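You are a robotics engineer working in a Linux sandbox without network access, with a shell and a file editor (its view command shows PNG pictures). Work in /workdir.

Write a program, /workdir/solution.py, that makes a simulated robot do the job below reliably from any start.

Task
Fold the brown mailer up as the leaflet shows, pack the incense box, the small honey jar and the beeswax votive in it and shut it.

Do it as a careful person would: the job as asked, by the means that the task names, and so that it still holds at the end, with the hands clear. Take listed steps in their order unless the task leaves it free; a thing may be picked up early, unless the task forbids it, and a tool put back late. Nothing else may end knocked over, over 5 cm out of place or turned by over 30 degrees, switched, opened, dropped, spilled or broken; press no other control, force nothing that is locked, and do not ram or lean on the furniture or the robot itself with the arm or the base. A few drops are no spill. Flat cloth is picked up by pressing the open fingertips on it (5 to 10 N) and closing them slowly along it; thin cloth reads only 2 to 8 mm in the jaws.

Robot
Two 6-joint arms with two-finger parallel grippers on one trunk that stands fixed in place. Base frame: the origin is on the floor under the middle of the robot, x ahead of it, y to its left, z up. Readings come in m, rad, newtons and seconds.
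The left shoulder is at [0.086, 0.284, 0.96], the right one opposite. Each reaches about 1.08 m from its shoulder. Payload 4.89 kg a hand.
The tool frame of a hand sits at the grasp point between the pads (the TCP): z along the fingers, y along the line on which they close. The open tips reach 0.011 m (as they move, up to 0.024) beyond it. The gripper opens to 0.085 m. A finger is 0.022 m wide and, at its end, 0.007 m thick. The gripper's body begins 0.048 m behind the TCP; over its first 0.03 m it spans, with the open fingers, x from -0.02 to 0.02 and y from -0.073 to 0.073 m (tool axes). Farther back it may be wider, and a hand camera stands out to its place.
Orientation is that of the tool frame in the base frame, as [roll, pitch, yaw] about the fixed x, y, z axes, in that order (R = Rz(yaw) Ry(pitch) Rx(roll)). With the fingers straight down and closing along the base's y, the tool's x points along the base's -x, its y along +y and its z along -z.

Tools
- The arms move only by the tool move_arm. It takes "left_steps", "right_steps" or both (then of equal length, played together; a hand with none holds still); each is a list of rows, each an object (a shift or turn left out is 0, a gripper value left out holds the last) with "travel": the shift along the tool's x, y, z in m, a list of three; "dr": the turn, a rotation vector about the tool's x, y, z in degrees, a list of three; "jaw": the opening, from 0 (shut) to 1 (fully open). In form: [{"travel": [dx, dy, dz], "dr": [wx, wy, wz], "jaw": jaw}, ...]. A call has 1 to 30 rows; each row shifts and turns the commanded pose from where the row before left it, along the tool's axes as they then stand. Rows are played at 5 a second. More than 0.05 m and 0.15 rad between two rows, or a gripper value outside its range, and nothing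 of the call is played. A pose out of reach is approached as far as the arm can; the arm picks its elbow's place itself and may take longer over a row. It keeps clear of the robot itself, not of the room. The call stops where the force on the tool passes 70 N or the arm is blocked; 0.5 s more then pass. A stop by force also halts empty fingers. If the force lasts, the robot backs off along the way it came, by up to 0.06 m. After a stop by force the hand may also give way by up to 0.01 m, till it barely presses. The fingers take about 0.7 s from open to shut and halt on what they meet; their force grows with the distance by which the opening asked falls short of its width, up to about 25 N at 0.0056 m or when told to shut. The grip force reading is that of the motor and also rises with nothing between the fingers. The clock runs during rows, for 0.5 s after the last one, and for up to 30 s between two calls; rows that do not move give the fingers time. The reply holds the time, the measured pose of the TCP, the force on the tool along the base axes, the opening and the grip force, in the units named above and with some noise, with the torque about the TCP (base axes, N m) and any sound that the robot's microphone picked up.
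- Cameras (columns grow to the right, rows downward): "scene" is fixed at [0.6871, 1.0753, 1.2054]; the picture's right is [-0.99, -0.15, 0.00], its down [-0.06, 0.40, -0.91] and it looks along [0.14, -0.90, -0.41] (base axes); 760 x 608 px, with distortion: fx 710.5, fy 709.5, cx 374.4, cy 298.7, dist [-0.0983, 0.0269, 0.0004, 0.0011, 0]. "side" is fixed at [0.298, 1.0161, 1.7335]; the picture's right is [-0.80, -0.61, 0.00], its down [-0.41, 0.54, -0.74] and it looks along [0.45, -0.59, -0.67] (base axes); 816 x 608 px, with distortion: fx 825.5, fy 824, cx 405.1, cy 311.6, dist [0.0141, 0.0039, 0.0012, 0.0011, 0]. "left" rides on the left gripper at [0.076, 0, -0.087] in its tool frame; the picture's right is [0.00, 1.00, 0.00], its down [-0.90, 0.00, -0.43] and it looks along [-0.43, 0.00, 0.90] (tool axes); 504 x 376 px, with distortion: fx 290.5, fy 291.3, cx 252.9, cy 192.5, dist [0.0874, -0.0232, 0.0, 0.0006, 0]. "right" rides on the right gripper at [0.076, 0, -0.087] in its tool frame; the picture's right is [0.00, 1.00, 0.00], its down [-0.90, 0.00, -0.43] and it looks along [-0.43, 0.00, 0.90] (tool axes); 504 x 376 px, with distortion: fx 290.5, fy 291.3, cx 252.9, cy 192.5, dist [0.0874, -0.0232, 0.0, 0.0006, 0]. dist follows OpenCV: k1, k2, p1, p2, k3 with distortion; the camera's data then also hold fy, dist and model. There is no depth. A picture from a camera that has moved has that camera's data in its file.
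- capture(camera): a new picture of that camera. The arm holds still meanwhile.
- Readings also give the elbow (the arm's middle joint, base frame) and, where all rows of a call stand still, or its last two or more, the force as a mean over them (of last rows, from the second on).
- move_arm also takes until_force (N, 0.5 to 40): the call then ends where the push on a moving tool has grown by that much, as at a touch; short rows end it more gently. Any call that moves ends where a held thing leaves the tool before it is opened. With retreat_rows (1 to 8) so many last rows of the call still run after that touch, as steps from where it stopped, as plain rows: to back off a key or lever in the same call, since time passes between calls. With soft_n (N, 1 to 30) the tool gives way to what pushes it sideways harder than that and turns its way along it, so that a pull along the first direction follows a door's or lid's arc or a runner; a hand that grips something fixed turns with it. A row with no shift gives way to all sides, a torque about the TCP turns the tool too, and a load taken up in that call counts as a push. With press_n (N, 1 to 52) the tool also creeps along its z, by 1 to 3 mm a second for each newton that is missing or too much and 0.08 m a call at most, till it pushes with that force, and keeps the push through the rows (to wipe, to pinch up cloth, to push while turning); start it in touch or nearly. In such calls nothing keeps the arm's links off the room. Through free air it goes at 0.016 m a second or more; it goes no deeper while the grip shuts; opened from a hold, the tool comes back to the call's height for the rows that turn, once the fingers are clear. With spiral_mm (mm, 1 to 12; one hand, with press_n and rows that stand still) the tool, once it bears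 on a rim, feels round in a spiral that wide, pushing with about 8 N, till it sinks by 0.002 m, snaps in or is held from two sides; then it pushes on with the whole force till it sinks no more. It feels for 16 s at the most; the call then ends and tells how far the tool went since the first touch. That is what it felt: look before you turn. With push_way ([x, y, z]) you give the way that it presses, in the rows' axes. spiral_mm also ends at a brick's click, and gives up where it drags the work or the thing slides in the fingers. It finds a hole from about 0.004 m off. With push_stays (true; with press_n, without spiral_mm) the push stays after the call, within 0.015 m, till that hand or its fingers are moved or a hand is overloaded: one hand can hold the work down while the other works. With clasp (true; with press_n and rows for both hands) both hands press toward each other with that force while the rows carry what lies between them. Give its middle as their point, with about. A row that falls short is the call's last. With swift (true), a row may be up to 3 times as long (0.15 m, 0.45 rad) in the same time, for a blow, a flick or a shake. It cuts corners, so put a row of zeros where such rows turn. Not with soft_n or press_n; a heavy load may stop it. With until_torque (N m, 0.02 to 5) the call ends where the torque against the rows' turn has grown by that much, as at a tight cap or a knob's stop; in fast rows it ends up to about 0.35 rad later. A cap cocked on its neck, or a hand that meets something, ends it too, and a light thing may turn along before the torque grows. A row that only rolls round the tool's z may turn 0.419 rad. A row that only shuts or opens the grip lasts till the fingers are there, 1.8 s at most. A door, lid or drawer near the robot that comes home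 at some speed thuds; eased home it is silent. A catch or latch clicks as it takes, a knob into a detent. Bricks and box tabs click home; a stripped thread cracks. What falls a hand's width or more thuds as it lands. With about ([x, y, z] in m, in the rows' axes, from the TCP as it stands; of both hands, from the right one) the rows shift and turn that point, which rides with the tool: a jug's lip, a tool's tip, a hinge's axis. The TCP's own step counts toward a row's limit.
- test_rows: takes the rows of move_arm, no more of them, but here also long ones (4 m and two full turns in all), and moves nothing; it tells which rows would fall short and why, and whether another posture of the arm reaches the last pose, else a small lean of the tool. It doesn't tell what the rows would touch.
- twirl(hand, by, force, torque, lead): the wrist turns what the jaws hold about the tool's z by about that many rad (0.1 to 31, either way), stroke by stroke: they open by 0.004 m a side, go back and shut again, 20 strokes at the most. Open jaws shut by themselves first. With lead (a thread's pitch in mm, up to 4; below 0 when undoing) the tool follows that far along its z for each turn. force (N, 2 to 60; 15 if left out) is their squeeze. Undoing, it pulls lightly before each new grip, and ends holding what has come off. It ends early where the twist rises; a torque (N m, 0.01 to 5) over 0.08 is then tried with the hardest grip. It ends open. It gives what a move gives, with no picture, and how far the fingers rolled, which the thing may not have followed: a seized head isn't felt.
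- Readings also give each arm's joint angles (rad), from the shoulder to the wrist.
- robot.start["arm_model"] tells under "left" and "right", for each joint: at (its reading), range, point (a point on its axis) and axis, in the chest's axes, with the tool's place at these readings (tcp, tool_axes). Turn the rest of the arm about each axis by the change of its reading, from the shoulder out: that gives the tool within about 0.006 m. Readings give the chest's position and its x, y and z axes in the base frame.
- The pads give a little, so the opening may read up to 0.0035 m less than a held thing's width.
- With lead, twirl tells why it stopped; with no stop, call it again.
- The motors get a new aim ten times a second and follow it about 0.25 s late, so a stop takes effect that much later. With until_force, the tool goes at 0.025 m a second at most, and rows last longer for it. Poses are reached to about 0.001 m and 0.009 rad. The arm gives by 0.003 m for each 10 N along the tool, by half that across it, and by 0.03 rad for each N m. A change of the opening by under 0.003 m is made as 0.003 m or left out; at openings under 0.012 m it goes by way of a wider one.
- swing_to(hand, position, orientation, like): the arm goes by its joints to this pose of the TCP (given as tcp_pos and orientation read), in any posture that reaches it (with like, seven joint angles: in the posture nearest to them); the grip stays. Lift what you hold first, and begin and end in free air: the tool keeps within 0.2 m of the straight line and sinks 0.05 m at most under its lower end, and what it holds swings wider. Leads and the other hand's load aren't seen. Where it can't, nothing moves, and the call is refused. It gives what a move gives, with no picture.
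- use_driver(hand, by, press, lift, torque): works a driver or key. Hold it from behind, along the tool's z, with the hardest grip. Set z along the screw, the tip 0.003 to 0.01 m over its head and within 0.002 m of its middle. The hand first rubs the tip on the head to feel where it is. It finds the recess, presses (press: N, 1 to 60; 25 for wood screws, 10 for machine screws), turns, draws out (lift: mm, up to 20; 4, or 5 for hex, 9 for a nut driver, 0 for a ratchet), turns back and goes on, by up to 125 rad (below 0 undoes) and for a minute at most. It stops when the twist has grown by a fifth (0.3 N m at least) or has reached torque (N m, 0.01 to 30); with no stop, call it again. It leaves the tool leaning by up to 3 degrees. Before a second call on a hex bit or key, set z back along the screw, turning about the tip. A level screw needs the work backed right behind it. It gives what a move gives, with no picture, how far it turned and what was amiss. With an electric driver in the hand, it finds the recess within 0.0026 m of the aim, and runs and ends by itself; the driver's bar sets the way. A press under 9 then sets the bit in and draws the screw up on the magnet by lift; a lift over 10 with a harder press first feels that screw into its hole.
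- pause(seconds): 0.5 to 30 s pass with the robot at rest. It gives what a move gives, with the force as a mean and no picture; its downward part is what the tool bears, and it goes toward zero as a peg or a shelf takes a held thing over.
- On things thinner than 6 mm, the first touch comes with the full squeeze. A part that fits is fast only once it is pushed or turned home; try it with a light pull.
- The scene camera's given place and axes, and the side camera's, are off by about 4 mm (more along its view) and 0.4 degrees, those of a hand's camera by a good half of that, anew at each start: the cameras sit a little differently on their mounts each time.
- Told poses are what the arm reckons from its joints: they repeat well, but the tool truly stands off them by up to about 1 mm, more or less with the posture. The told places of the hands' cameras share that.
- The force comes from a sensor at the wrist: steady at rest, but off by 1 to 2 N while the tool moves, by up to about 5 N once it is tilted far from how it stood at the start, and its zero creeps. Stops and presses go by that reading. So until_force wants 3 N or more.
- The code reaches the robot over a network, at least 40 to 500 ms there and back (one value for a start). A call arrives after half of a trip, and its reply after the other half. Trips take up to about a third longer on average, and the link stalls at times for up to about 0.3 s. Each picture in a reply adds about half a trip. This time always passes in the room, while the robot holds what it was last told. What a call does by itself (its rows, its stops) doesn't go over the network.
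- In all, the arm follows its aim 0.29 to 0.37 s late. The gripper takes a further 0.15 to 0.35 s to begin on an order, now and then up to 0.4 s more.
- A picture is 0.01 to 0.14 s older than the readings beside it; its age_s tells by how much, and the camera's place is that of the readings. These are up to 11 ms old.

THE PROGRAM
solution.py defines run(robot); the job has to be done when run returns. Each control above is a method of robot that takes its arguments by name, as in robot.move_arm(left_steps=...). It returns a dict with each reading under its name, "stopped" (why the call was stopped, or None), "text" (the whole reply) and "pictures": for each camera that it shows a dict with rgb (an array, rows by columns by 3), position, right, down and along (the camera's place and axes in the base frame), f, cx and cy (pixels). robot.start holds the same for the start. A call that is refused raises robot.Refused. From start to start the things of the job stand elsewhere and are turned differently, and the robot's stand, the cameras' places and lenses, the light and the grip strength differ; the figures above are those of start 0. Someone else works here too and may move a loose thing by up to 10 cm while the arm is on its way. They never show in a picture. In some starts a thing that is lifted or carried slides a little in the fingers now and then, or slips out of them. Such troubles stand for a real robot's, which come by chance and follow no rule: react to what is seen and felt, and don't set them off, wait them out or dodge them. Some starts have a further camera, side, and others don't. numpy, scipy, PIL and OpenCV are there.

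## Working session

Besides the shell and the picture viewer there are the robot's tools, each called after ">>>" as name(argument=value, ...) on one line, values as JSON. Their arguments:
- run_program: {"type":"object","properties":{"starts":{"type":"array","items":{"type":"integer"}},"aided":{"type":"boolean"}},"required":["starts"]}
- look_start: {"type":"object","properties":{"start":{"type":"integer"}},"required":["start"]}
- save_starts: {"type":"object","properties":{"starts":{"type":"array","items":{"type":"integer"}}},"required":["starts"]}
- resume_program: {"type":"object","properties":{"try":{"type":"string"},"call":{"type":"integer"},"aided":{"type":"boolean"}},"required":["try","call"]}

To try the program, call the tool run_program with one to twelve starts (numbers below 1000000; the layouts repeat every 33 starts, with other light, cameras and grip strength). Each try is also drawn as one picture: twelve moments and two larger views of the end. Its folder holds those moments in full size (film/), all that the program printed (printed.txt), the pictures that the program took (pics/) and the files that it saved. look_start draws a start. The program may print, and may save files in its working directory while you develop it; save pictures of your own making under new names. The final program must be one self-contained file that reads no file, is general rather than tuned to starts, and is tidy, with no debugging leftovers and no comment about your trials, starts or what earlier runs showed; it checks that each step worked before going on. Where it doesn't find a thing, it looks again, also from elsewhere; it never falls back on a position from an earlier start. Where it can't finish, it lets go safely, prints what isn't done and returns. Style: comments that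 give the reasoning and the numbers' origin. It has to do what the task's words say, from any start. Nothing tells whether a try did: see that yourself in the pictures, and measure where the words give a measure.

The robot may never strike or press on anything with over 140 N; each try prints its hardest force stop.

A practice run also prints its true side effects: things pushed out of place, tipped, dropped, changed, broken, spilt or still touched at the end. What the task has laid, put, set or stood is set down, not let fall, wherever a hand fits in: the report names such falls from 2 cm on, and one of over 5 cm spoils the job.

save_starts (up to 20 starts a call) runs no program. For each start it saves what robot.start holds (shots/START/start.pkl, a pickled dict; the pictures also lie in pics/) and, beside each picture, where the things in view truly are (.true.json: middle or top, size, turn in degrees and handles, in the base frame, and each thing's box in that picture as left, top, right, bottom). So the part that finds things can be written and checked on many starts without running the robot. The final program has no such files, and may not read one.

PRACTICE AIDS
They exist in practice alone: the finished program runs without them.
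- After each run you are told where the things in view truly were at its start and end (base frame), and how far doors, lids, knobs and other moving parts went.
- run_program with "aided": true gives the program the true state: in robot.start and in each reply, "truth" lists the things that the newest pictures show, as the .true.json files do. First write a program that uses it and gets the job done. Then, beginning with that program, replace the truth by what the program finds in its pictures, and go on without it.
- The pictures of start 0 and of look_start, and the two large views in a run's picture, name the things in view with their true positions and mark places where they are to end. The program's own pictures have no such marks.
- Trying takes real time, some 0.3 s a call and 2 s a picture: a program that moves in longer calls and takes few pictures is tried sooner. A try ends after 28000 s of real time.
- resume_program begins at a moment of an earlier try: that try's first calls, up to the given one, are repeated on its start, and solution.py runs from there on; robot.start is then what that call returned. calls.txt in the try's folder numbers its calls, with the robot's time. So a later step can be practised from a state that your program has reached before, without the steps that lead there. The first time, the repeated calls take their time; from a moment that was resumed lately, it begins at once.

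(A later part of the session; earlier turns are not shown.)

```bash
        # The wall's ears meet the blank before it is over, and the arm gives: it is told lower till it gets there.
        for _ in range(6):
            if (short := arms.pose(hand)[0][2] - there[-1][0][2]) < 0.7 or arms.force(hand)[2] > 45:
                break
            arms.shift(hand, -Z * min(short + 1, 4))
        arms.rest(hand)
        self.note("bent", *HANDS)
        arms.move({hand: [*back, after]}, step=30)

    def raise_long_wall(self, end):
        """Bend the back (end = 1) or front (end = -1) wall, which faces the robot, nearly flat so that it stays upright."""
        which, (pusher, holder) = "back" if end > 0 else "front", self.hands
        ears = [f"{side} {which} ear" for side in HANDS]

        def bend():
            # The holder presses on its own end's flat side wall, beside the ear's way down, hard enough for the table's
            # friction to bear the push. The pusher works off the middle, away from it.
            s = self.side_of(holder)
            R, x = leaning(self.place.R @ X * s, 36), s * (55 if end > 0 else 60)
            self.aside(pusher)
            self.press({holder: (touching(self.place.at([s * 140, -24 if end > 0 else 8, CARD]), R, -Z), R, 0.0)}, 32)
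            over, back = [on_wall(125, x), on_wall(162, x, 51)], [on_wall(125, x), on_wall(72, x)]
            self.mailer[which + " wall"] = 94.0
            if end > 0:
                # Only the flap's end, 218 mm from the crease, overhangs. A first stroke from there lifts wall, lid and
                # flap as one, till they stay up far enough for the fingers to get at the wall itself.
                lifting = [under_edge(fold, WALL + LID + FLAP, 30, x) for fold in (-3, 15, 30)]
                self.stroke(pusher, end, [*lifting, (55, 200, 11, 30, x), (132, 198, 9, 85, x)], [(52, 200, 12, 22, x)])
                self.stroke(pusher, end, [on_wall(55, x), *over], back, arrive=False)
            else:
                lifting = [under_edge(fold, WALL, 42, x) for fold in (-8, 17, 42)]
                self.stroke(pusher, end, [*lifting, on_wall(77, x), *over], back)
            self.arms.shift(pusher, -X * 40)
            self.lift(holder)

        self.clear_room()
        # Pressed on the blank, the ears get bent outward, and stay so by about 40 degrees.
        self.mailer.update(dict.fromkeys(ears, -40.0))
        self.until(lambda: self.fold(which + " wall") > 86, bend,
                   {which + " wall": (0, 40, 70, 94), **dict.fromkeys(ears, (0, -40))})

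    def hold_base(self, hand):
        """Press on the base between the raised walls, leaning away from the lid and from the other hand."""
        R = rot(Y, 12) @ rot(X, 10) @ aim(-Z, -X)
        self.press({hand: self.at_own_end(hand, [(touching(np.array([40.0, 0, CARD]), R, -Z), R, 0.0)])[0]}, 20)

    def fold_ears(self, hand):
        """Turn in both ears at that hand's end. From 68 degrees on, the rising side wall takes them the rest of the way."""
        ears = {1: f"{hand} back ear", -1: f"{hand} front ear"}

        def bend():
            self.aside(hand)
            self.hold_base(other(hand))
            for end, away in ((1, np.array([45.0, 15, 15])), (-1, np.array([0.0, -25, 15]))):
                # From behind the splayed ear to as far as the fingers fit between it and its wall, then back with it.
                there = [ear_pose(end, fold) for fold in np.linspace(-60, 155, 15)]
                back = [ear_pose(end, fold) for fold in (130, 110, 90, 70)]
                self.approach(hand, (there[0][0] + away, there[0][1], 0.0), 110)
                self.play(hand, there + there[-1:] * 3, step=25)
                self.note("ear", *HANDS)
                self.play(hand, back + [(back[-1][0] + [60, -5 * end, 25], back[-1][1], 0.0)])
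            self.aside(hand)

        self.clear_room()
        self.move_by_flap(FOLDING_DEPTH, 11)
        self.until(lambda: min(map(self.fold, ears.values())) > 68, bend, dict.fromkeys(ears.values(), (-40, 20, 84)))

    def fold_side(self, hand):
        """Raise the side wall at that hand's end, roll it over the ears and press its two tabs into the base."""
        arms, holder = self.arms, other(hand)
        astride, R, _ = roll_pose(90, 180, 180)
        parts = [f"{hand} {part}" for part in ("outer wall", "wall top", "inner wall")]

        def hold():
            if not self.locked:
                return self.hold_base(holder)
            # On the base the knuckles would land on the finished wall, so that wall is gripped instead.
            self.approach(holder, (astride + Z * 35, R, 30.0))
            self.play(holder, [(astride + Z * 4, R, 30.0)], until_force=6)
            self.pinch(holder, WALL_TOP + CARD)
            arms.shift(holder, -Z * 2)

        def crease():
            """After this the wall stays half up and its top half over, so that open fingers can take it from above."""
            there = [side_pose(fold, 0) for fold in np.linspace(-4, 90, 10)]
            there += [side_pose(90, fold) for fold in np.linspace(15, 105, 7)]
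            back = [side_pose(*folds) for folds in ((90, 80), (88, 55), (65, 50), (38, 45))]
            self.approach(hand, (there[0][0] - Y * 25, there[0][1], 0.0), 100)
            self.play(hand, there + there[-1:] * 3, step=25)
            self.note("side over", *HANDS)
            self.play(hand, back + [(back[-1][0] + [25, -25, 10], back[-1][1], 0.0)])

        def click_home():
            """Squeeze the double wall and push it down, staying well under the robot's 70 N, till both tabs are heard."""
            self.play(hand, [(astride + Z * 3, R, 14.0)] + [(astride + Z * 4, R, 0.0)] * 3)
            self.note("pinched", hand)
            # Wider than its 10 mm, the wall has something in it, and its tabs aren't over their slots.
            if arms.opening(hand) < 10.5:
                for depth in range(6, 28, 4):
                    self.play(hand, [(astride - Z * depth, R, 0.0)] * 2, step=4)
                    self.note(f"down {depth}", hand)
                    if arms.clicks >= 2 or arms.force(hand)[2] > 54:
                        break
            arms.go(hand, arms.pose(hand)[0], step=8)
            return arms.clicks >= 2

        def roll():
            self.aside(hand)
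            hold()
            crease()
            there = [roll_pose(fold, 55, 80) for fold in (30, 50, 70, 90)]
            self.approach(hand, there[0], 150)
            arms.clicks = 0
            self.play(hand, there + [roll_pose(90, fold, fold) for fold in range(80, 161, 10)], step=20)
            self.note("rolled", *HANDS)
            for _ in range(3):
                if click_home():
                    self.locked.update(parts, (f"{hand} front ear", f"{hand} back ear", "back wall", "front wall"))
                    self.mailer.update(dict.fromkeys(self.locked, 90.0))
                    return self.withdraw()
                self.play(hand, [(astride, R, 24.0)] * 2)
            raise Trouble(f"the {hand} wall's tabs didn't click home")

        self.clear_room()
        self.until(lambda: parts[2] in self.locked, roll, {parts[0]: (0, 45, 90), parts[1]: (0, 45, 90)})

    # ------------------------------------------------------------ shutting
    def fold_wing(self, hand):
        """Set the lid's wing at that hand's end square to the lid; below 84 degrees it would land on the side wall."""
        holder, wing = other(hand), f"{hand} lid wing"

        def bend():
            self.aside(hand)
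            # The holder takes the flap so deep that it has the lid too, and neither can twist away.
            p, R, _ = flap_pose(0, 0, -11, 25)
            self.approach(holder, (p + Z * 40, R, 60.0))
            self.play(holder, [(p, R, 60.0)], until_force=5)
            self.pinch(holder)
            there = [wing_pose(fold) for fold in np.linspace(-10, 168, 15)]
            back = [wing_pose(fold) for fold in (140, 120, 100, 80, 72)]
            self.approach(hand, (there[0][0] + [20, 15, 15], there[0][1], 0.0), 170)
            self.play(hand, there + there[-1:] * 3, step=25)
            self.note("wing over", *HANDS)
            self.play(hand, back + [(back[-1][0] + [50, 0, 20], back[-1][1], 0.0)])
            self.aside(hand)
            self.play(holder, [(p, R, 30.0), (p, R, 40.0), (p + Z * 90, R, 40.0)])

        self.until(lambda: self.fold(wing) > 84, bend, {wing: (0, 45, 90)})

    def hold_tray(self):
        hand, holder = self.hands
        self.aside(hand)
        self.press({holder: self.at_own_end(holder, [wall_top_pose()])[0]}, 22)

    def bend_flap(self):
        """Bend the tuck flap to 114 degrees, so that it stays at about 60, where the open jaws can span it and the lid."""
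        hand, holder = self.hands

        def bend():
            now = np.array([self.fold("lid"), min(self.fold("tuck flap"), 55, 85 - self.fold("lid"))])
            # The lid is leant back meanwhile: with the hand level, the forearm's end would meet the table's edge.
            over = (-32 - 0.4 * max(now[0], 0), 114)
            self.hold_tray()
            self.approach(hand, flap_pose(*now, 52, gap=60.0))
            self.play(hand, [flap_pose(*now, 22, gap=60.0)])
            self.pinch(hand)
            self.play(hand, [flap_pose(*folds, 22) for folds in [*np.linspace(now, over, 15), *[over] * 3]])
            self.note("flap bent", *HANDS)
            self.play(hand, [flap_pose(*folds, 22) for folds in np.linspace(over, (0, 62), 8)])
            self.play(hand, [flap_pose(0, 62, 22, gap=gap) for gap in (20, 40, 40)] + [flap_pose(0, 62, 70, gap=40)])
            self.lift(holder)

        self.until(lambda: self.fold("tuck flap") > 48 and self.fold("lid") < 30, bend,
                   {"lid": (48, 20, 0), "tuck flap": (0, 30, 60)})

    def tuck_flap(self):
        """One finger tips the lid forward, wings first; the other curls the flap under till it is behind the front wall."""
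        arms, hand = self.arms, self.hands[0]
        behind = [behind_pose(lid, np.interp(lid, [0, 40], [14, 25]), 72, np.interp(lid, [0, 44], [-13, -24]))
                  for lid in np.linspace(self.fold("lid") - 9, 44, 6)]
        self.approach(hand, behind[0])
        # The jaws narrow while the front tip is still above the flap: past its edge, they would squeeze it edge to edge.
        self.play(hand, behind + [behind_pose(44, 25, gap, -24) for gap in (62, 52, 52, 52, 52)], step=15)
        self.note("wings in", *HANDS)
        # The flap's edge clears the front wall from 105 degrees on; the rest of the 126 goes into the give of card and arm.
        self.play(hand, [astride_pose(*f) for f in np.linspace((44, 58, 25, 30), (50, 126, 30, 30), 7)], step=8, turn=5)
        self.note("astride", *HANDS)
        # The jaws are now told 31 mm. If they stay much wider, or the lid then pushes back, the flap has caught.
        if arms.opening(hand) < 38:
            before = arms.force(hand)[2]
            self.play(hand, [astride_pose(lid, 126, 30, 30) for lid in (58, 66)], step=8, turn=5)
            self.note("flap in", *HANDS)
            if arms.force(hand)[2] < before + 7:
                return
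        arms.rest(hand, 75)
        raise Trouble("the flap didn't go in behind the front wall")

    def shut(self):
        hand = self.hands[0]

        def tucked():
            """A lid that stays down this far is held by its flap inside the front wall."""
            return self.fold("lid") > 65

        def close():
            if not tucked() and (self.fold("lid") > 34 or self.fold("tuck flap") < 48):
                self.bend_flap()
            self.hold_tray()
            if tucked():
                self.approach(hand, behind_pose(60, 30, 50, 25))
            else:
                self.tuck_flap()
            # The rear tip alone presses the lid home; told 7 degrees past shut, the arm's give makes that about 12 N.
            home = [behind_pose(lid, on_lid, 50, 15) for lid, on_lid in ((74, 27), (81, 24), (90, 22), (97, 22), (97, 22))]
            self.play(hand, [behind_pose(67, 30, 50, 25)] * 2 + home, step=5)
            self.note("home", *HANDS)
            self.lift(*HANDS)

        def down():
            # Seen from above, the side walls hide the lid's last 12 degrees; seen from low beside the box they don't.
            self.travel({h: (self.place.origin + [0, SIGN[h] * 200, 190], leaning(Y * SIGN[h], 30), OPEN) for h in HANDS})
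            state = locate_mailer(self.glance(*HANDS), self.mailer, {}, {"lid": (70, 80, 90)})
            self.note(f"low look {state and state['lid']}")
            self.aside(*HANDS)
            return state is not None and state["lid"] > 84

        self.until(lambda: tucked() and down(), close, {"lid": (0, 25, 48, 70, 90), "tuck flap": (35, 58, 88)}, tries=5)

    def steps(self):
        """The job in the leaflet's order. Each step returns only once it has seen, felt or heard that it is done."""
        return [
            ("find the mailer and the goods", self.find_things),
            ("make room", self.clear_room),
            ("lay the blank ready", self.lay_lid_forward),
            ("raise the back wall", lambda: self.raise_long_wall(1)),
            ("turn the mailer round", lambda: self.move_by_flap(FOLDING_DEPTH, 9)),
            ("raise the front wall", lambda: self.raise_long_wall(-1)),
            ("turn in the first pair of ears", lambda: self.fold_ears(self.hands[1])),
            ("turn in the second pair of ears", lambda: self.fold_ears(self.hands[0])),
            ("lock the first side wall", lambda: self.fold_side(self.hands[0])),
            ("lock the second side wall", lambda: self.fold_side(self.hands[1])),
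            ("stand the tray well on the table", lambda: self.move_by_flap(PACKING_DEPTH, 15)),
            ("pack the incense box, the honey jar and the votive", self.pack_all),
            ("fold the lid's left wing", lambda: self.fold_wing("left")),
            ("fold the lid's right wing", lambda: self.fold_wing("right")),
            ("bend the tuck flap", self.bend_flap),
            ("shut the lid", self.shut),
        ]


def run(robot):
    job = Job(robot)
    steps = job.steps()
    for done, (_, step) in enumerate(steps):
        try:
            step()
        except Exception as trouble:
            # Whatever went wrong, the hands let go and get clear. Goods are never in them here: `carry` sets them down.
            with suppress(Trouble):
                job.withdraw()
                if job.lane is not None:
                    job.aside(*HANDS)
            print(f"Stopped: {trouble}. Not done: {'; '.join(what for what, _ in steps[done:])}.")
            return
    print("The mailer is folded, packed and shut.")
E
python3 - <<'E'
p='/workdir/dev/dbg.py'; s=open(p).read()
s=s.replace("Place(m['centre'][0] * 1000, m['centre'][1] * 1000, m['yaw'])","Place(m['centre'][0] * 1000, m['centre'][1] * 1000, 740, m['yaw'])")
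s=s.replace("steps = j.steps()\n","steps = list(zip(['find', 'clear', 'lay', 'back', 'turn', 'front', 'ears1', 'ears2', 'side1', 'side2', 'stand', 'pack', 'left wing', 'right wing', 'flap', 'shut'], [f for _, f in j.steps()], strict=True))\n")
open(p,'w').write(s)
open('/workdir/tmp/h.py','a').write("DEBUG=False\n")
E
cat > dev/final.sh <<'E'
#!/bin/bash
# the finished program: the sources without their practice-only log lines
cd /workdir; cat dev/{core,see,poses,job}.py | grep -vE '^\s*(self\.note\(|if DEBUG )' > solution.py
python3 -m py_compile solution.py && grep -nE 'note|DEBUG' solution.py; cp solution.py dev/final_last.py
E
chmod +x dev/final.sh; dev/final.sh; wc solution.py; awk 'length>125{print FNR": "length}' solution.py
python3 - <<'E'
exec(open('/workdir/tmp/h.py').read())
print(astride_pose(50,126,30,30)[2])
A=0;M=0
for n,p in PANELS.items():
    m=cv2.moments(np.array(p[3],np.float32));A+=m['m00'];M+=m['m01']
print('centroid',M/A, max(np.linalg.norm(np.array(p[3])-[0,25],axis=1).max() for p in PANELS.values()))
E
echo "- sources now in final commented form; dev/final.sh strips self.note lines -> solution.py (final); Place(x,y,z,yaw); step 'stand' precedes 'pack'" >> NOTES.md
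```

```text
 1753 13229 95528 solution.py
29.912449556937922
centroid 56.347344298078625 255.2116768488464
```

```bash
cd /workdir && wc -l dev/*.py solution.py && cat dev/b.sh dev/final.sh && cat dev/job.py
```

```text
    10 dev/brief.py
    25 dev/cam.py
   116 dev/chk.py
   350 dev/core.py
   293 dev/core_051.py
   125 dev/dbg.py
     1 dev/e0.py
    24 dev/e1.py
    16 dev/e10.py
    12 dev/e11.py
    22 dev/e12.py
    14 dev/e13.py
    10 dev/e14.py
    11 dev/e15.py
     6 dev/e16.py
    34 dev/e2.py
    25 dev/e20.py
    19 dev/e21.py
    14 dev/e22.py
    15 dev/e23.py
    12 dev/e3.py
    38 dev/e4.py
    21 dev/e5.py
     7 dev/e6.py
    21 dev/e7.py
    24 dev/e8.py
    10 dev/e9.py
    14 dev/film.py
  1753 dev/final_last.py
   881 dev/job.py
   566 dev/job_041.py
   700 dev/job_043.py
   725 dev/job_044.py
   755 dev/job_051.py
   312 dev/job_old.py
    26 dev/kin0.py
     6 dev/last4.py
    93 dev/lib0.py
   138 dev/poses.py
   147 dev/poses_051.py
     9 dev/rec.py
   418 dev/see.py
   391 dev/see_043.py
   391 dev/see_051.py
  1753 solution.py
 10353 total
#!/bin/bash
# b.sh [until-step] [run_dir step]: build the practice version, optionally to resume at a step of an earlier run
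cd /workdir; cat dev/{core,see,poses,job,chk,dbg}.py > solution.py
[ -n "$1" ] && [ "$1" != - ] && echo "UNTIL='$1'" >> solution.py
[ -n "$2" ] && python3 -c "
import json,sys
s=[s for s in json.load(open('runs/$2/states.json')) if s['step']=='$3'][-1];print('resume $2 call',s['call'],file=sys.stderr);print('RESUME=',repr(s))" >> solution.py
[ -n "$CHECK" ] && echo "CHECK=True" >> solution.py
[ -n "$INJECT" ] && echo "INJECT=$INJECT" >> solution.py
python3 -m py_compile solution.py
#!/bin/bash
# the finished program: the sources without their practice-only log lines
cd /workdir; cat dev/{core,see,poses,job}.py | grep -vE '^\s*(self\.note\(|if DEBUG )' > solution.py
python3 -m py_compile solution.py && grep -nE 'note|DEBUG' solution.py; cp solution.py dev/final_last.py


# ---------------------------------------------------------------- the bench
STIFFNESS = 2.4  # N for each mm that pressing fingers are told to go deeper: the arm's 3.3, in series with the fingers'
LANE = 100.0  # the mailer is worked this far to the side on which it lay, where both arms reach round it


class Bench:
    """What is known about the table and the things on it, and how the hands get about and look there."""

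    def __init__(self, robot):
        self.robot, self.arms = robot, Arms(robot)
        self.cameras = {h: Camera() for h in HANDS}
        self.mailer, self.goods = {"z": USUAL_TABLE}, {}  # states, as the shapes take them
        self.locked = set()  # the creases that a clicked-in side wall holds at 90 degrees
        self.views = []  # the latest set of pictures
        self.edge = self.lane = None  # the x of the table's near edge, and the y at which the mailer is worked
        self.trouble = None  # why the last attempt failed

    @property
    def table(self):
        return self.mailer["z"]

    @property
    def place(self):
        return Place.of(self.mailer)

    @property
    def hands(self):
        """The nearer arm, which gets the longer reaches, and the other one."""
        return HANDS if self.lane > 0 else HANDS[::-1]

    @property
    def lid_is_up(self):
        return self.fold("back wall") > 20

    def fold(self, name):
        return self.mailer.get(name, 0.0)

    def side_of(self, hand):
        """+1 if that arm is on the side of the mailer's +x."""
        return 1 if self.place.R[1, 0] * SIGN[hand] > 0 else -1

    def hand_for(self, point):
        return HANDS[int(point[1] < self.lane)]

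    def at_own_end(self, hand, poses):
        """Poses for the mailer's +x end, taken to that arm's end and to the base frame."""
        return self.place.path(mirror(self.side_of(hand), poses))

    # ------------------------------------------------------------ moving
    def play(self, hand, poses, **options):
        return self.arms.move({hand: self.at_own_end(hand, poses)}, **options)

    def travel(self, targets, height=None):
        """Up to that height over the table, across and down again; targets is {hand: pose}."""
        # The upright lid and flap are 220 mm high, and the tips hang 24 below the TCP. Before that, 120 clears all.
        z = self.table + (height or (275 if self.lid_is_up else 120))
        paths = {}
        for h, (p, R, gap) in targets.items():
            p0, R0 = self.arms.goal[h]
            paths[h] = [(np.r_[p0[:2], max(p0[2], z)], R0), (np.r_[p[:2], max(p[2], z)], R, gap), (p, R)]
        # The arms reach less far up there, so the way bends in toward them.
        self.arms.move({h: [(within_reach(h, p, R), R, gap) for p, R, gap in rows[:-1]] + rows[-1:]
                        for h, rows in self.arms.rows(paths, 35.0).items()})

    def approach(self, hand, pose, height=None):
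        self.travel({hand: self.at_own_end(hand, [pose])[0]}, height)

    def aside(self, *hands):
        """To where a hand and its forearm are out of the other's way."""
        self.travel({h: (np.array([self.edge - 70, self.lane + SIGN[h] * 330, self.table + 300]), DOWN, None)
                     for h in hands})

    def lift(self, *hands, by=40):
        """Straight up from where the hands truly are, which first takes their push off."""
        arms = self.arms
        arms.move({h: [(within_reach(h, arms.pose(h)[0] + Z * up, arms.goal[h][1]), arms.goal[h][1]) for up in (3, by)]
                   for h in hands})

    def press(self, spots, force):
        """Set fingertips down with that force; spots is {hand: the pose in which they should touch}."""
        arms = self.arms
        self.travel({h: (p + Z * 8, R, gap) for h, (p, R, gap) in spots.items()})
        # The force reading's zero depends on the hand's tilt, so it is taken just above the spot.
        zero = {h: arms.force(h) for h in spots}
        arms.move({h: [(p - Z, R)] for h, (p, R, _) in spots.items()}, step=4)
        for _ in range(6):
            felt = {h: arms.force(h) - zero[h] for h in spots}
            if all(f[2] > 0.85 * force and np.hypot(*f[:2]) < 1.5 + 0.12 * force for f in felt.values()):
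                break
            # Short steps till the touch. A leaning hand also pushes sideways, which would shove the card: it gives way.
            steps = {h: np.r_[f[:2] * 0.25, -min((force - f[2]) / STIFFNESS, 4 if f[2] < 2 else 14)]
                     for h, f in felt.items()}
            arms.move({h: [(arms.goal[h][0] + d, arms.goal[h][1])] for h, d in steps.items()}, step=5)
        self.note("pressed", *spots)
        if any(f[2] < 0.5 * force or abs(arms.pose(h)[0][2] - spots[h][0][2]) > 10 for h, f in felt.items()):
            raise Trouble("the fingertips didn't land where they should")

    def drag(self, ways, force):
        """Shut fingertips take along what they press on; ways is {hand: [(point, axes), ...]}. Gives the height felt."""
        arms = self.arms
        self.press({h: (touching(*way[0], -Z), way[0][1], 0.0) for h, way in ways.items()}, force)
        # Sliding takes about a third of the pressing force; 25 N more means that something has caught.
        if not arms.move({h: [(p + arms.goal[h][0] - way[0][0], R) for p, R in way[1:]] for h, way in ways.items()},
                         step=15, until_force=25):
            self.note("retry: drag caught", *ways)
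            raise Trouble("the fingertips caught on something")
        felt = np.mean([(tip_corners(0) @ R.T + p)[:, 2].min() for p, R in map(arms.pose, ways)])
        self.lift(*ways)
        return felt

    def pinch(self, hand, thickness=CARD):
        """Shut the jaws on card, by stages so as not to slap it, and see by their opening that they have it."""
        arms = self.arms
        arms.move({hand: [(*arms.goal[hand], min(gap, arms.gap[hand])) for gap in (40, 15, 0, 0, 0)]})
        self.note("pinch", hand)
        if abs(arms.opening(hand) - thickness) > 1.5 + thickness / 10:
            raise Trouble("the card isn't between the fingers")

    def withdraw(self):
        """Free both hands from whatever they touch: loosen a grip and draw back along the fingers, the upper hand first."""
        arms = self.arms
        for h in HANDS:
            if arms.opening(h) > arms.gap[h] + 1.5:
                arms.move({h: [(*arms.pose(h), min(arms.opening(h) + 12, OPEN))] * 3})
        for h in sorted(HANDS, key=lambda h: -arms.pose(h)[0][2]):
            p, R = arms.pose(h)
            if p[2] < self.table + 270:
                arms.go(h, within_reach(h, p - R[:, 2] * 60, R), R, step=15)

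    def attempt(self, action, *args):
        """Whether the action ran through; if not, the hands are drawn back and the reason is kept."""
        try:
            action(*args)
            return True
        except Trouble as trouble:
            self.trouble = trouble
            self.note(f"retry after: {trouble}")
            self.withdraw()
            return False

    # ------------------------------------------------------------ looking
    def glance(self, *hands):
        """A view from each of those hands. A still row comes first, as a picture is older than the pose told with it."""
        arms = self.arms
        arms.move({h: [arms.goal[h]] for h in hands})
        return [View(self.robot.capture(camera=h)["pictures"][h], self.cameras[h], (*arms.pose(h), arms.opening(h)))
                for h in hands]

    def surveys(self):
        """Sets of four views from high up, each set from elsewhere, that cover all that the arms can reach."""
        for x in (656.0, 600.0, 720.0):
            self.views = []
            for y in (170, 520):
                self.travel({h: (np.array([x, SIGN[h] * y, self.table + 395]), leaning(-X, 7), OPEN) for h in HANDS}, 300)
                self.views += self.glance(*HANDS)
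            yield self.views

    def watches(self):
        """Pairs of views of the lane, each pair from elsewhere; 230 mm apart and turned inward, they give depth."""
        for shift in ((0, 0, 0), (-60, 0, 60), (40, 0, 40)):
            self.travel({h: (np.array([self.edge + 121, self.lane + SIGN[h] * 115, self.table + 315]) + shift,
                             rot(X, -14 * SIGN[h]) @ DOWN, OPEN) for h in HANDS})
            self.views = self.glance(*HANDS)
            yield self.views

    def goods_in_view(self, known):
        return find_goods(self.views, self.mailer, known, np.arange(self.edge + 10, 1200, 3), np.arange(-950, 950, 3))

    def find_things(self):
        """Find the flat blank, the table's height and edge, and the goods, anywhere within the arms' reach."""
        for views in self.surveys():
            guess = search_mailer(views, self.mailer, range(-180, 180, 5), np.arange(500, 1150, 6), np.arange(-750, 750, 6))
            state, agree, share = fit(views, mailer_shape, guess, {"x": 20, "y": 20, "z": 25, "yaw": 5}, card_maps)
            if agree > 150 and share > 0.4:
                self.mailer, self.edge = state, table_edge(views, state["z"]) or self.edge
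                self.goods.update(self.goods_in_view({}) if self.edge else {})
                if len(self.goods) == len(GOODS):
                    self.lane = np.copysign(LANE, state["y"])
                    self.note(f"found {share:.2f}")
                    return
        raise Trouble("the flat mailer, the three goods and the table's edge weren't all found")

    def look(self, choices=None):
        """Measure where the mailer stands and how its folds are; `choices` lists the angles that a fold may now have."""
        choices = {name: angles for name, angles in (choices or {}).items() if name not in self.locked}
        # A crease that has been bent creeps by a few degrees; the lid's, not bent yet, only sags a little.
        loose = {name: 8.0 for name in PANELS if name in self.mailer and name not in self.locked}
        if "back wall" in self.mailer:
            loose["lid"] = 3.0
        for views in chain(self.watches(), self.surveys()):
            if state := locate_mailer(views, self.mailer, loose, choices):
                self.mailer = state
                self.note("look")
                return
        raise Trouble("the mailer is lost from sight")

    def calibrate(self):
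        """A camera's error on its mount turns with the hand, so turned views of one blank tell it from the blank's place."""
        views = list(self.views)
        for turn, y, z in ((80, 190, 190), (-80, 175, 170)):
            self.travel({h: (np.array([self.edge + 135, self.lane + SIGN[h] * y, self.table + z]),
                             rot(Z, -SIGN[h] * turn) @ DOWN, OPEN) for h in HANDS})
            views += self.glance(*HANDS)
        state, _, share = fit(views, mailer_shape, self.mailer, {"x": 10, "y": 10, "yaw": 3}, card_maps, calibrate=True)
        if share < 0.7:
            for camera in self.cameras.values():
                camera.mount = np.zeros(6)
            raise Trouble("the pictures of the blank don't agree")
        self.mailer, self.edge = state, table_edge(views[:2], self.table) or self.edge
        self.note(f"calibrated {share:.2f}")

    def until(self, done, action, choices=None, tries=3):
        """Do the action and look, again and again till done() holds."""
        self.trouble = "it didn't stay as it was put"
        for _ in range(tries):
            self.attempt(action)
            self.look(choices)
            if done():
                return
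            self.note("again")
        raise Trouble(self.trouble)


# ---------------------------------------------------------------- handling the goods
PIVOT, SWEEP = np.array([0, 25.0, 0]), 258.0  # about the flat blank's centre of weight, and its farthest corner from there
# How far onto the table the pivot lies. While the blank is turned, as near as it safely can, so that its corners sweep
# little of the table; after that, so that the tuck flap hangs over the edge by 70 mm.
TURNING_DEPTH, LAID_DEPTH = 130.0, 175.0
SQUEEZE = 5.0  # the jaws are asked for this much less than a width: about 15 N, half of what dents the incense box
PACKING_LEAN = 10.0  # toward the robot, which keeps the hand's body off the upright lid
# The tray as blocks (middle, half size): the double side walls, the front wall, and the back wall with lid and wings.
TRAY = [((-100, 0, 0), (5.5, 54, 65)), ((100, 0, 0), (5.5, 54, 65)),
        ((0, -HALF_WIDTH, 0), (105, 2, 63)), ((0, HALF_WIDTH, 0), (148, 4, 222))]
# A way to take a thing: the heading toward which the hand leans, by how much, and the opening with which it comes down.
Grasp = namedtuple("Grasp", "hand toward lean width gap")


class Packer(Bench):
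    def foot(self, name):
        return np.array([self.goods[name]["x"], self.goods[name]["y"], self.table + CARD * self.in_tray(name)])

    def in_tray(self, name):
        x, y, _ = self.place.local([self.goods[name]["x"], self.goods[name]["y"], 0])
        return bool(self.locked) and abs(x) < HALF_LENGTH and abs(y) < HALF_WIDTH

    def clearance(self, points, but):
        """How near each point is to the tray, and to the goods but that one."""
        blocks = [(Place(*self.foot(name), self.goods[name]["yaw"]), 0, (*np.max(good.outline, 0), good.height))
< truncated lines 312-674 >
..., 2] * 20, R, 0.0) for p, R, _ in (there[0], back[-1]))
        if arrive:
            self.travel({hand: (before[0] - X * 10, *before[1:])}, 100)
        arms.move({hand: [before, *there]}, step=25)
        # The wall's ears meet the blank before it is over, and the arm gives: it is told lower till it gets there.
        for _ in range(6):
            if (short := arms.pose(hand)[0][2] - there[-1][0][2]) < 0.7 or arms.force(hand)[2] > 45:
                break
            arms.shift(hand, -Z * min(short + 1, 4))
        arms.rest(hand)
        self.note("bent", *HANDS)
        arms.move({hand: [*back, after]}, step=30)

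    def raise_long_wall(self, end):
        """Bend the back (end = 1) or front (end = -1) wall, which faces the robot, nearly flat so that it stays upright."""
        which, (pusher, holder) = "back" if end > 0 else "front", self.hands
        ears = [f"{side} {which} ear" for side in HANDS]

        def bend():
            # The holder presses on its own end's flat side wall, beside the ear's way down, hard enough for the table's
            # friction to bear the push. The pusher works off the middle, away from it.
            s = self.side_of(holder)
            R, x = leaning(self.place.R @ X * s, 36), s * (55 if end > 0 else 60)
            self.aside(pusher)
            self.press({holder: (touching(self.place.at([s * 140, -24 if end > 0 else 8, CARD]), R, -Z), R, 0.0)}, 32)
            over, back = [on_wall(125, x), on_wall(162, x, 51)], [on_wall(125, x), on_wall(72, x)]
            self.mailer[which + " wall"] = 94.0
            if end > 0:
                # Only the flap's end, 218 mm from the crease, overhangs. A first stroke from there lifts wall, lid and
                # flap as one, till they stay up far enough for the fingers to get at the wall itself.
                lifting = [under_edge(fold, WALL + LID + FLAP, 30, x) for fold in (-3, 15, 30)]
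                self.stroke(pusher, end, [*lifting, (55, 200, 11, 30, x), (132, 198, 9, 85, x)], [(52, 200, 12, 22, x)])
                self.stroke(pusher, end, [on_wall(55, x), *over], back, arrive=False)
            else:
                lifting = [under_edge(fold, WALL, 42, x) for fold in (-8, 17, 42)]
                self.stroke(pusher, end, [*lifting, on_wall(77, x), *over], back)
            self.arms.shift(pusher, -X * 40)
            self.lift(holder)

        self.clear_room()
        # Pressed on the blank, the ears get bent outward, and stay so by about 40 degrees.
        self.mailer.update(dict.fromkeys(ears, -40.0))
        self.until(lambda: self.fold(which + " wall") > 86, bend,
                   {which + " wall": (0, 40, 70, 94), **dict.fromkeys(ears, (0, -40))})

    def hold_base(self, hand):
        """Press on the base between the raised walls, leaning away from the lid and from the other hand."""
        R = rot(Y, 12) @ rot(X, 10) @ aim(-Z, -X)
        self.press({hand: self.at_own_end(hand, [(touching(np.array([40.0, 0, CARD]), R, -Z), R, 0.0)])[0]}, 20)

    def fold_ears(self, hand):
        """Turn in both ears at that hand's end. From 68 degrees on, the rising side wall takes them the rest of the way."""
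        ears = {1: f"{hand} back ear", -1: f"{hand} front ear"}

        def bend():
            self.aside(hand)
            self.hold_base(other(hand))
            for end, away in ((1, np.array([45.0, 15, 15])), (-1, np.array([0.0, -25, 15]))):
                # From behind the splayed ear to as far as the fingers fit between it and its wall, then back with it.
                there = [ear_pose(end, fold) for fold in np.linspace(-60, 155, 15)]
                back = [ear_pose(end, fold) for fold in (130, 110, 90, 70)]
                self.approach(hand, (there[0][0] + away, there[0][1], 0.0), 110)
                self.play(hand, there + there[-1:] * 3, step=25)
                self.note("ear", *HANDS)
                self.play(hand, back + [(back[-1][0] + [60, -5 * end, 25], back[-1][1], 0.0)])
            self.aside(hand)

        self.clear_room()
        self.move_by_flap(FOLDING_DEPTH, 11)
        self.until(lambda: min(map(self.fold, ears.values())) > 68, bend, dict.fromkeys(ears.values(), (-40, 20, 84)))

    def fold_side(self, hand):
        """Raise the side wall at that hand's end, roll it over the ears and press its two tabs into the base."""
        arms, holder = self.arms, other(hand)
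        astride, R, _ = roll_pose(90, 180, 180)
        parts = [f"{hand} {part}" for part in ("outer wall", "wall top", "inner wall")]

        def hold():
            if not self.locked:
                return self.hold_base(holder)
            # On the base the knuckles would land on the finished wall, so that wall is gripped instead.
            self.approach(holder, (astride + Z * 35, R, 30.0))
            self.play(holder, [(astride + Z * 4, R, 30.0)], until_force=6)
            self.pinch(holder, WALL_TOP + CARD)
            arms.shift(holder, -Z * 2)

        def crease():
            """After this the wall stays half up and its top half over, so that open fingers can take it from above."""
            there = [side_pose(fold, 0) for fold in np.linspace(-4, 90, 10)]
            there += [side_pose(90, fold) for fold in np.linspace(15, 105, 7)]
            back = [side_pose(*folds) for folds in ((90, 80), (88, 55), (65, 50), (38, 45))]
            self.approach(hand, (there[0][0] - Y * 25, there[0][1], 0.0), 100)
            self.play(hand, there + there[-1:] * 3, step=25)
            self.note("side over", *HANDS)
            self.play(hand, back + [(back[-1][0] + [25, -25, 10], back[-1][1], 0.0)])

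        def click_home():
            """Squeeze the double wall and push it down, staying well under the robot's 70 N, till both tabs are heard."""
            self.play(hand, [(astride + Z * 3, R, 14.0)] + [(astride + Z * 4, R, 0.0)] * 3)
            self.note("pinched", hand)
            # Wider than its 10 mm, the wall has something in it, and its tabs aren't over their slots.
            if arms.opening(hand) < 10.5:
                for depth in range(6, 28, 4):
                    self.play(hand, [(astride - Z * depth, R, 0.0)] * 2, step=4)
                    self.note(f"down {depth}", hand)
                    if arms.clicks >= 2 or arms.force(hand)[2] > 54:
                        break
            arms.go(hand, arms.pose(hand)[0], step=8)
            return arms.clicks >= 2

        def roll():
            self.aside(hand)
            hold()
            crease()
            there = [roll_pose(fold, 55, 80) for fold in (30, 50, 70, 90)]
            self.approach(hand, there[0], 150)
            arms.clicks = 0
            self.play(hand, there + [roll_pose(90, fold, fold) for fold in range(80, 161, 10)], step=20)
            self.note("rolled", *HANDS)
            for _ in range(3):
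                if click_home():
                    self.locked.update(parts, (f"{hand} front ear", f"{hand} back ear", "back wall", "front wall"))
                    self.mailer.update(dict.fromkeys(self.locked, 90.0))
                    return self.withdraw()
                self.play(hand, [(astride, R, 24.0)] * 2)
            raise Trouble(f"the {hand} wall's tabs didn't click home")

        self.clear_room()
        self.until(lambda: parts[2] in self.locked, roll, {parts[0]: (0, 45, 90), parts[1]: (0, 45, 90)})

    # ------------------------------------------------------------ shutting
    def fold_wing(self, hand):
        """Set the lid's wing at that hand's end square to the lid; below 84 degrees it would land on the side wall."""
        holder, wing = other(hand), f"{hand} lid wing"

        def bend():
            self.aside(hand)
            # The holder takes the flap so deep that it has the lid too, and neither can twist away.
            p, R, _ = flap_pose(0, 0, -11, 25)
            self.approach(holder, (p + Z * 40, R, 60.0))
            self.play(holder, [(p, R, 60.0)], until_force=5)
            self.pinch(holder)
            there = [wing_pose(fold) for fold in np.linspace(-10, 168, 15)]
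            back = [wing_pose(fold) for fold in (140, 120, 100, 80, 72)]
            self.approach(hand, (there[0][0] + [20, 15, 15], there[0][1], 0.0), 170)
            self.play(hand, there + there[-1:] * 3, step=25)
            self.note("wing over", *HANDS)
            self.play(hand, back + [(back[-1][0] + [50, 0, 20], back[-1][1], 0.0)])
            self.aside(hand)
            self.play(holder, [(p, R, 30.0), (p, R, 40.0), (p + Z * 90, R, 40.0)])

        self.until(lambda: self.fold(wing) > 84, bend, {wing: (0, 45, 90)})

    def hold_tray(self):
        hand, holder = self.hands
        self.aside(hand)
        self.press({holder: self.at_own_end(holder, [wall_top_pose()])[0]}, 22)

    def bend_flap(self):
        """Bend the tuck flap to 114 degrees, so that it stays at about 60, where the open jaws can span it and the lid."""
        hand, holder = self.hands

        def bend():
            now = np.array([self.fold("lid"), min(self.fold("tuck flap"), 55, 85 - self.fold("lid"))])
            # The lid is leant back meanwhile: with the hand level, the forearm's end would meet the table's edge.
            over = (-32 - 0.4 * max(now[0], 0), 114)
            self.hold_tray()
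            self.approach(hand, flap_pose(*now, 52, gap=60.0))
            self.play(hand, [flap_pose(*now, 22, gap=60.0)])
            self.pinch(hand)
            self.play(hand, [flap_pose(*folds, 22) for folds in [*np.linspace(now, over, 15), *[over] * 3]])
            self.note("flap bent", *HANDS)
            self.play(hand, [flap_pose(*folds, 22) for folds in np.linspace(over, (0, 62), 8)])
            self.play(hand, [flap_pose(0, 62, 22, gap=gap) for gap in (20, 40, 40)] + [flap_pose(0, 62, 70, gap=40)])
            self.lift(holder)

        self.until(lambda: self.fold("tuck flap") > 48 and self.fold("lid") < 30, bend,
                   {"lid": (48, 20, 0), "tuck flap": (0, 30, 60)})

    def tuck_flap(self):
        """One finger tips the lid forward, wings first; the other curls the flap under till it is behind the front wall."""
        arms, hand = self.arms, self.hands[0]
        behind = [behind_pose(lid, np.interp(lid, [0, 40], [14, 25]), 72, np.interp(lid, [0, 44], [-13, -24]))
                  for lid in np.linspace(self.fold("lid") - 9, 44, 6)]
        self.approach(hand, behind[0])
        # The jaws narrow while the front tip is still above the flap: past its edge, they would squeeze it edge to edge.
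        self.play(hand, behind + [behind_pose(44, 25, gap, -24) for gap in (62, 52, 52, 52, 52)], step=15)
        self.note("wings in", *HANDS)
        # The flap's edge clears the front wall from 105 degrees on; the rest of the 126 goes into the give of card and arm.
        self.play(hand, [astride_pose(*f) for f in np.linspace((44, 58, 25, 30), (50, 126, 30, 30), 7)], step=8, turn=5)
        self.note("astride", *HANDS)
        # The jaws are now told 31 mm. If they stay much wider, or the lid then pushes back, the flap has caught.
        if arms.opening(hand) < 38:
            before = arms.force(hand)[2]
            self.play(hand, [astride_pose(lid, 126, 30, 30) for lid in (58, 66)], step=8, turn=5)
            self.note("flap in", *HANDS)
            if arms.force(hand)[2] < before + 7:
                return
        arms.rest(hand, 75)
        raise Trouble("the flap didn't go in behind the front wall")

    def shut(self):
        hand = self.hands[0]

        def tucked():
            """A lid that stays down this far is held by its flap inside the front wall."""
            return self.fold("lid") > 65

        def close():
            if not tucked() and (self.fold("lid") > 34 or self.fold("tuck flap") < 48):
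                self.bend_flap()
            self.hold_tray()
            if tucked():
                self.approach(hand, behind_pose(60, 30, 50, 25))
            else:
                self.tuck_flap()
            # The rear tip alone presses the lid home; told 7 degrees past shut, the arm's give makes that about 12 N.
            home = [behind_pose(lid, on_lid, 50, 15) for lid, on_lid in ((74, 27), (81, 24), (90, 22), (97, 22), (97, 22))]
            self.play(hand, [behind_pose(67, 30, 50, 25)] * 2 + home, step=5)
            self.note("home", *HANDS)
            self.lift(*HANDS)

        def down():
            # Seen from above, the side walls hide the lid's last 12 degrees; seen from low beside the box they don't.
            self.travel({h: (self.place.origin + [0, SIGN[h] * 200, 190], leaning(Y * SIGN[h], 30), OPEN) for h in HANDS})
            state = locate_mailer(self.glance(*HANDS), self.mailer, {}, {"lid": (70, 80, 90)})
            self.note(f"low look {state and state['lid']}")
            self.aside(*HANDS)
            return state is not None and state["lid"] > 84

        self.until(lambda: tucked() and down(), close, {"lid": (0, 25, 48, 70, 90), "tuck flap": (35, 58, 88)}, tries=5)

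    def steps(self):
        """The job in the leaflet's order. Each step returns only once it has seen, felt or heard that it is done."""
        return [
            ("find the mailer and the goods", self.find_things),
            ("make room", self.clear_room),
            ("lay the blank ready", self.lay_lid_forward),
            ("raise the back wall", lambda: self.raise_long_wall(1)),
            ("turn the mailer round", lambda: self.move_by_flap(FOLDING_DEPTH, 9)),
            ("raise the front wall", lambda: self.raise_long_wall(-1)),
            ("turn in the first pair of ears", lambda: self.fold_ears(self.hands[1])),
            ("turn in the second pair of ears", lambda: self.fold_ears(self.hands[0])),
            ("lock the first side wall", lambda: self.fold_side(self.hands[0])),
            ("lock the second side wall", lambda: self.fold_side(self.hands[1])),
            ("stand the tray well on the table", lambda: self.move_by_flap(PACKING_DEPTH, 15)),
            ("pack the incense box, the honey jar and the votive", self.pack_all),
            ("fold the lid's left wing", lambda: self.fold_wing("left")),
            ("fold the lid's right wing", lambda: self.fold_wing("right")),
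            ("bend the tuck flap", self.bend_flap),
            ("shut the lid", self.shut),
        ]


def run(robot):
    job = Job(robot)
    steps = job.steps()
    for done, (_, step) in enumerate(steps):
        try:
            step()
        except Exception as trouble:
            # Whatever went wrong, the hands let go and get clear. Goods are never in them here: `carry` sets them down.
            with suppress(Trouble):
                job.withdraw()
                if job.lane is not None:
                    job.aside(*HANDS)
            print(f"Stopped: {trouble}. Not done: {'; '.join(what for what, _ in steps[done:])}.")
            return
    print("The mailer is folded, packed and shut.")
```

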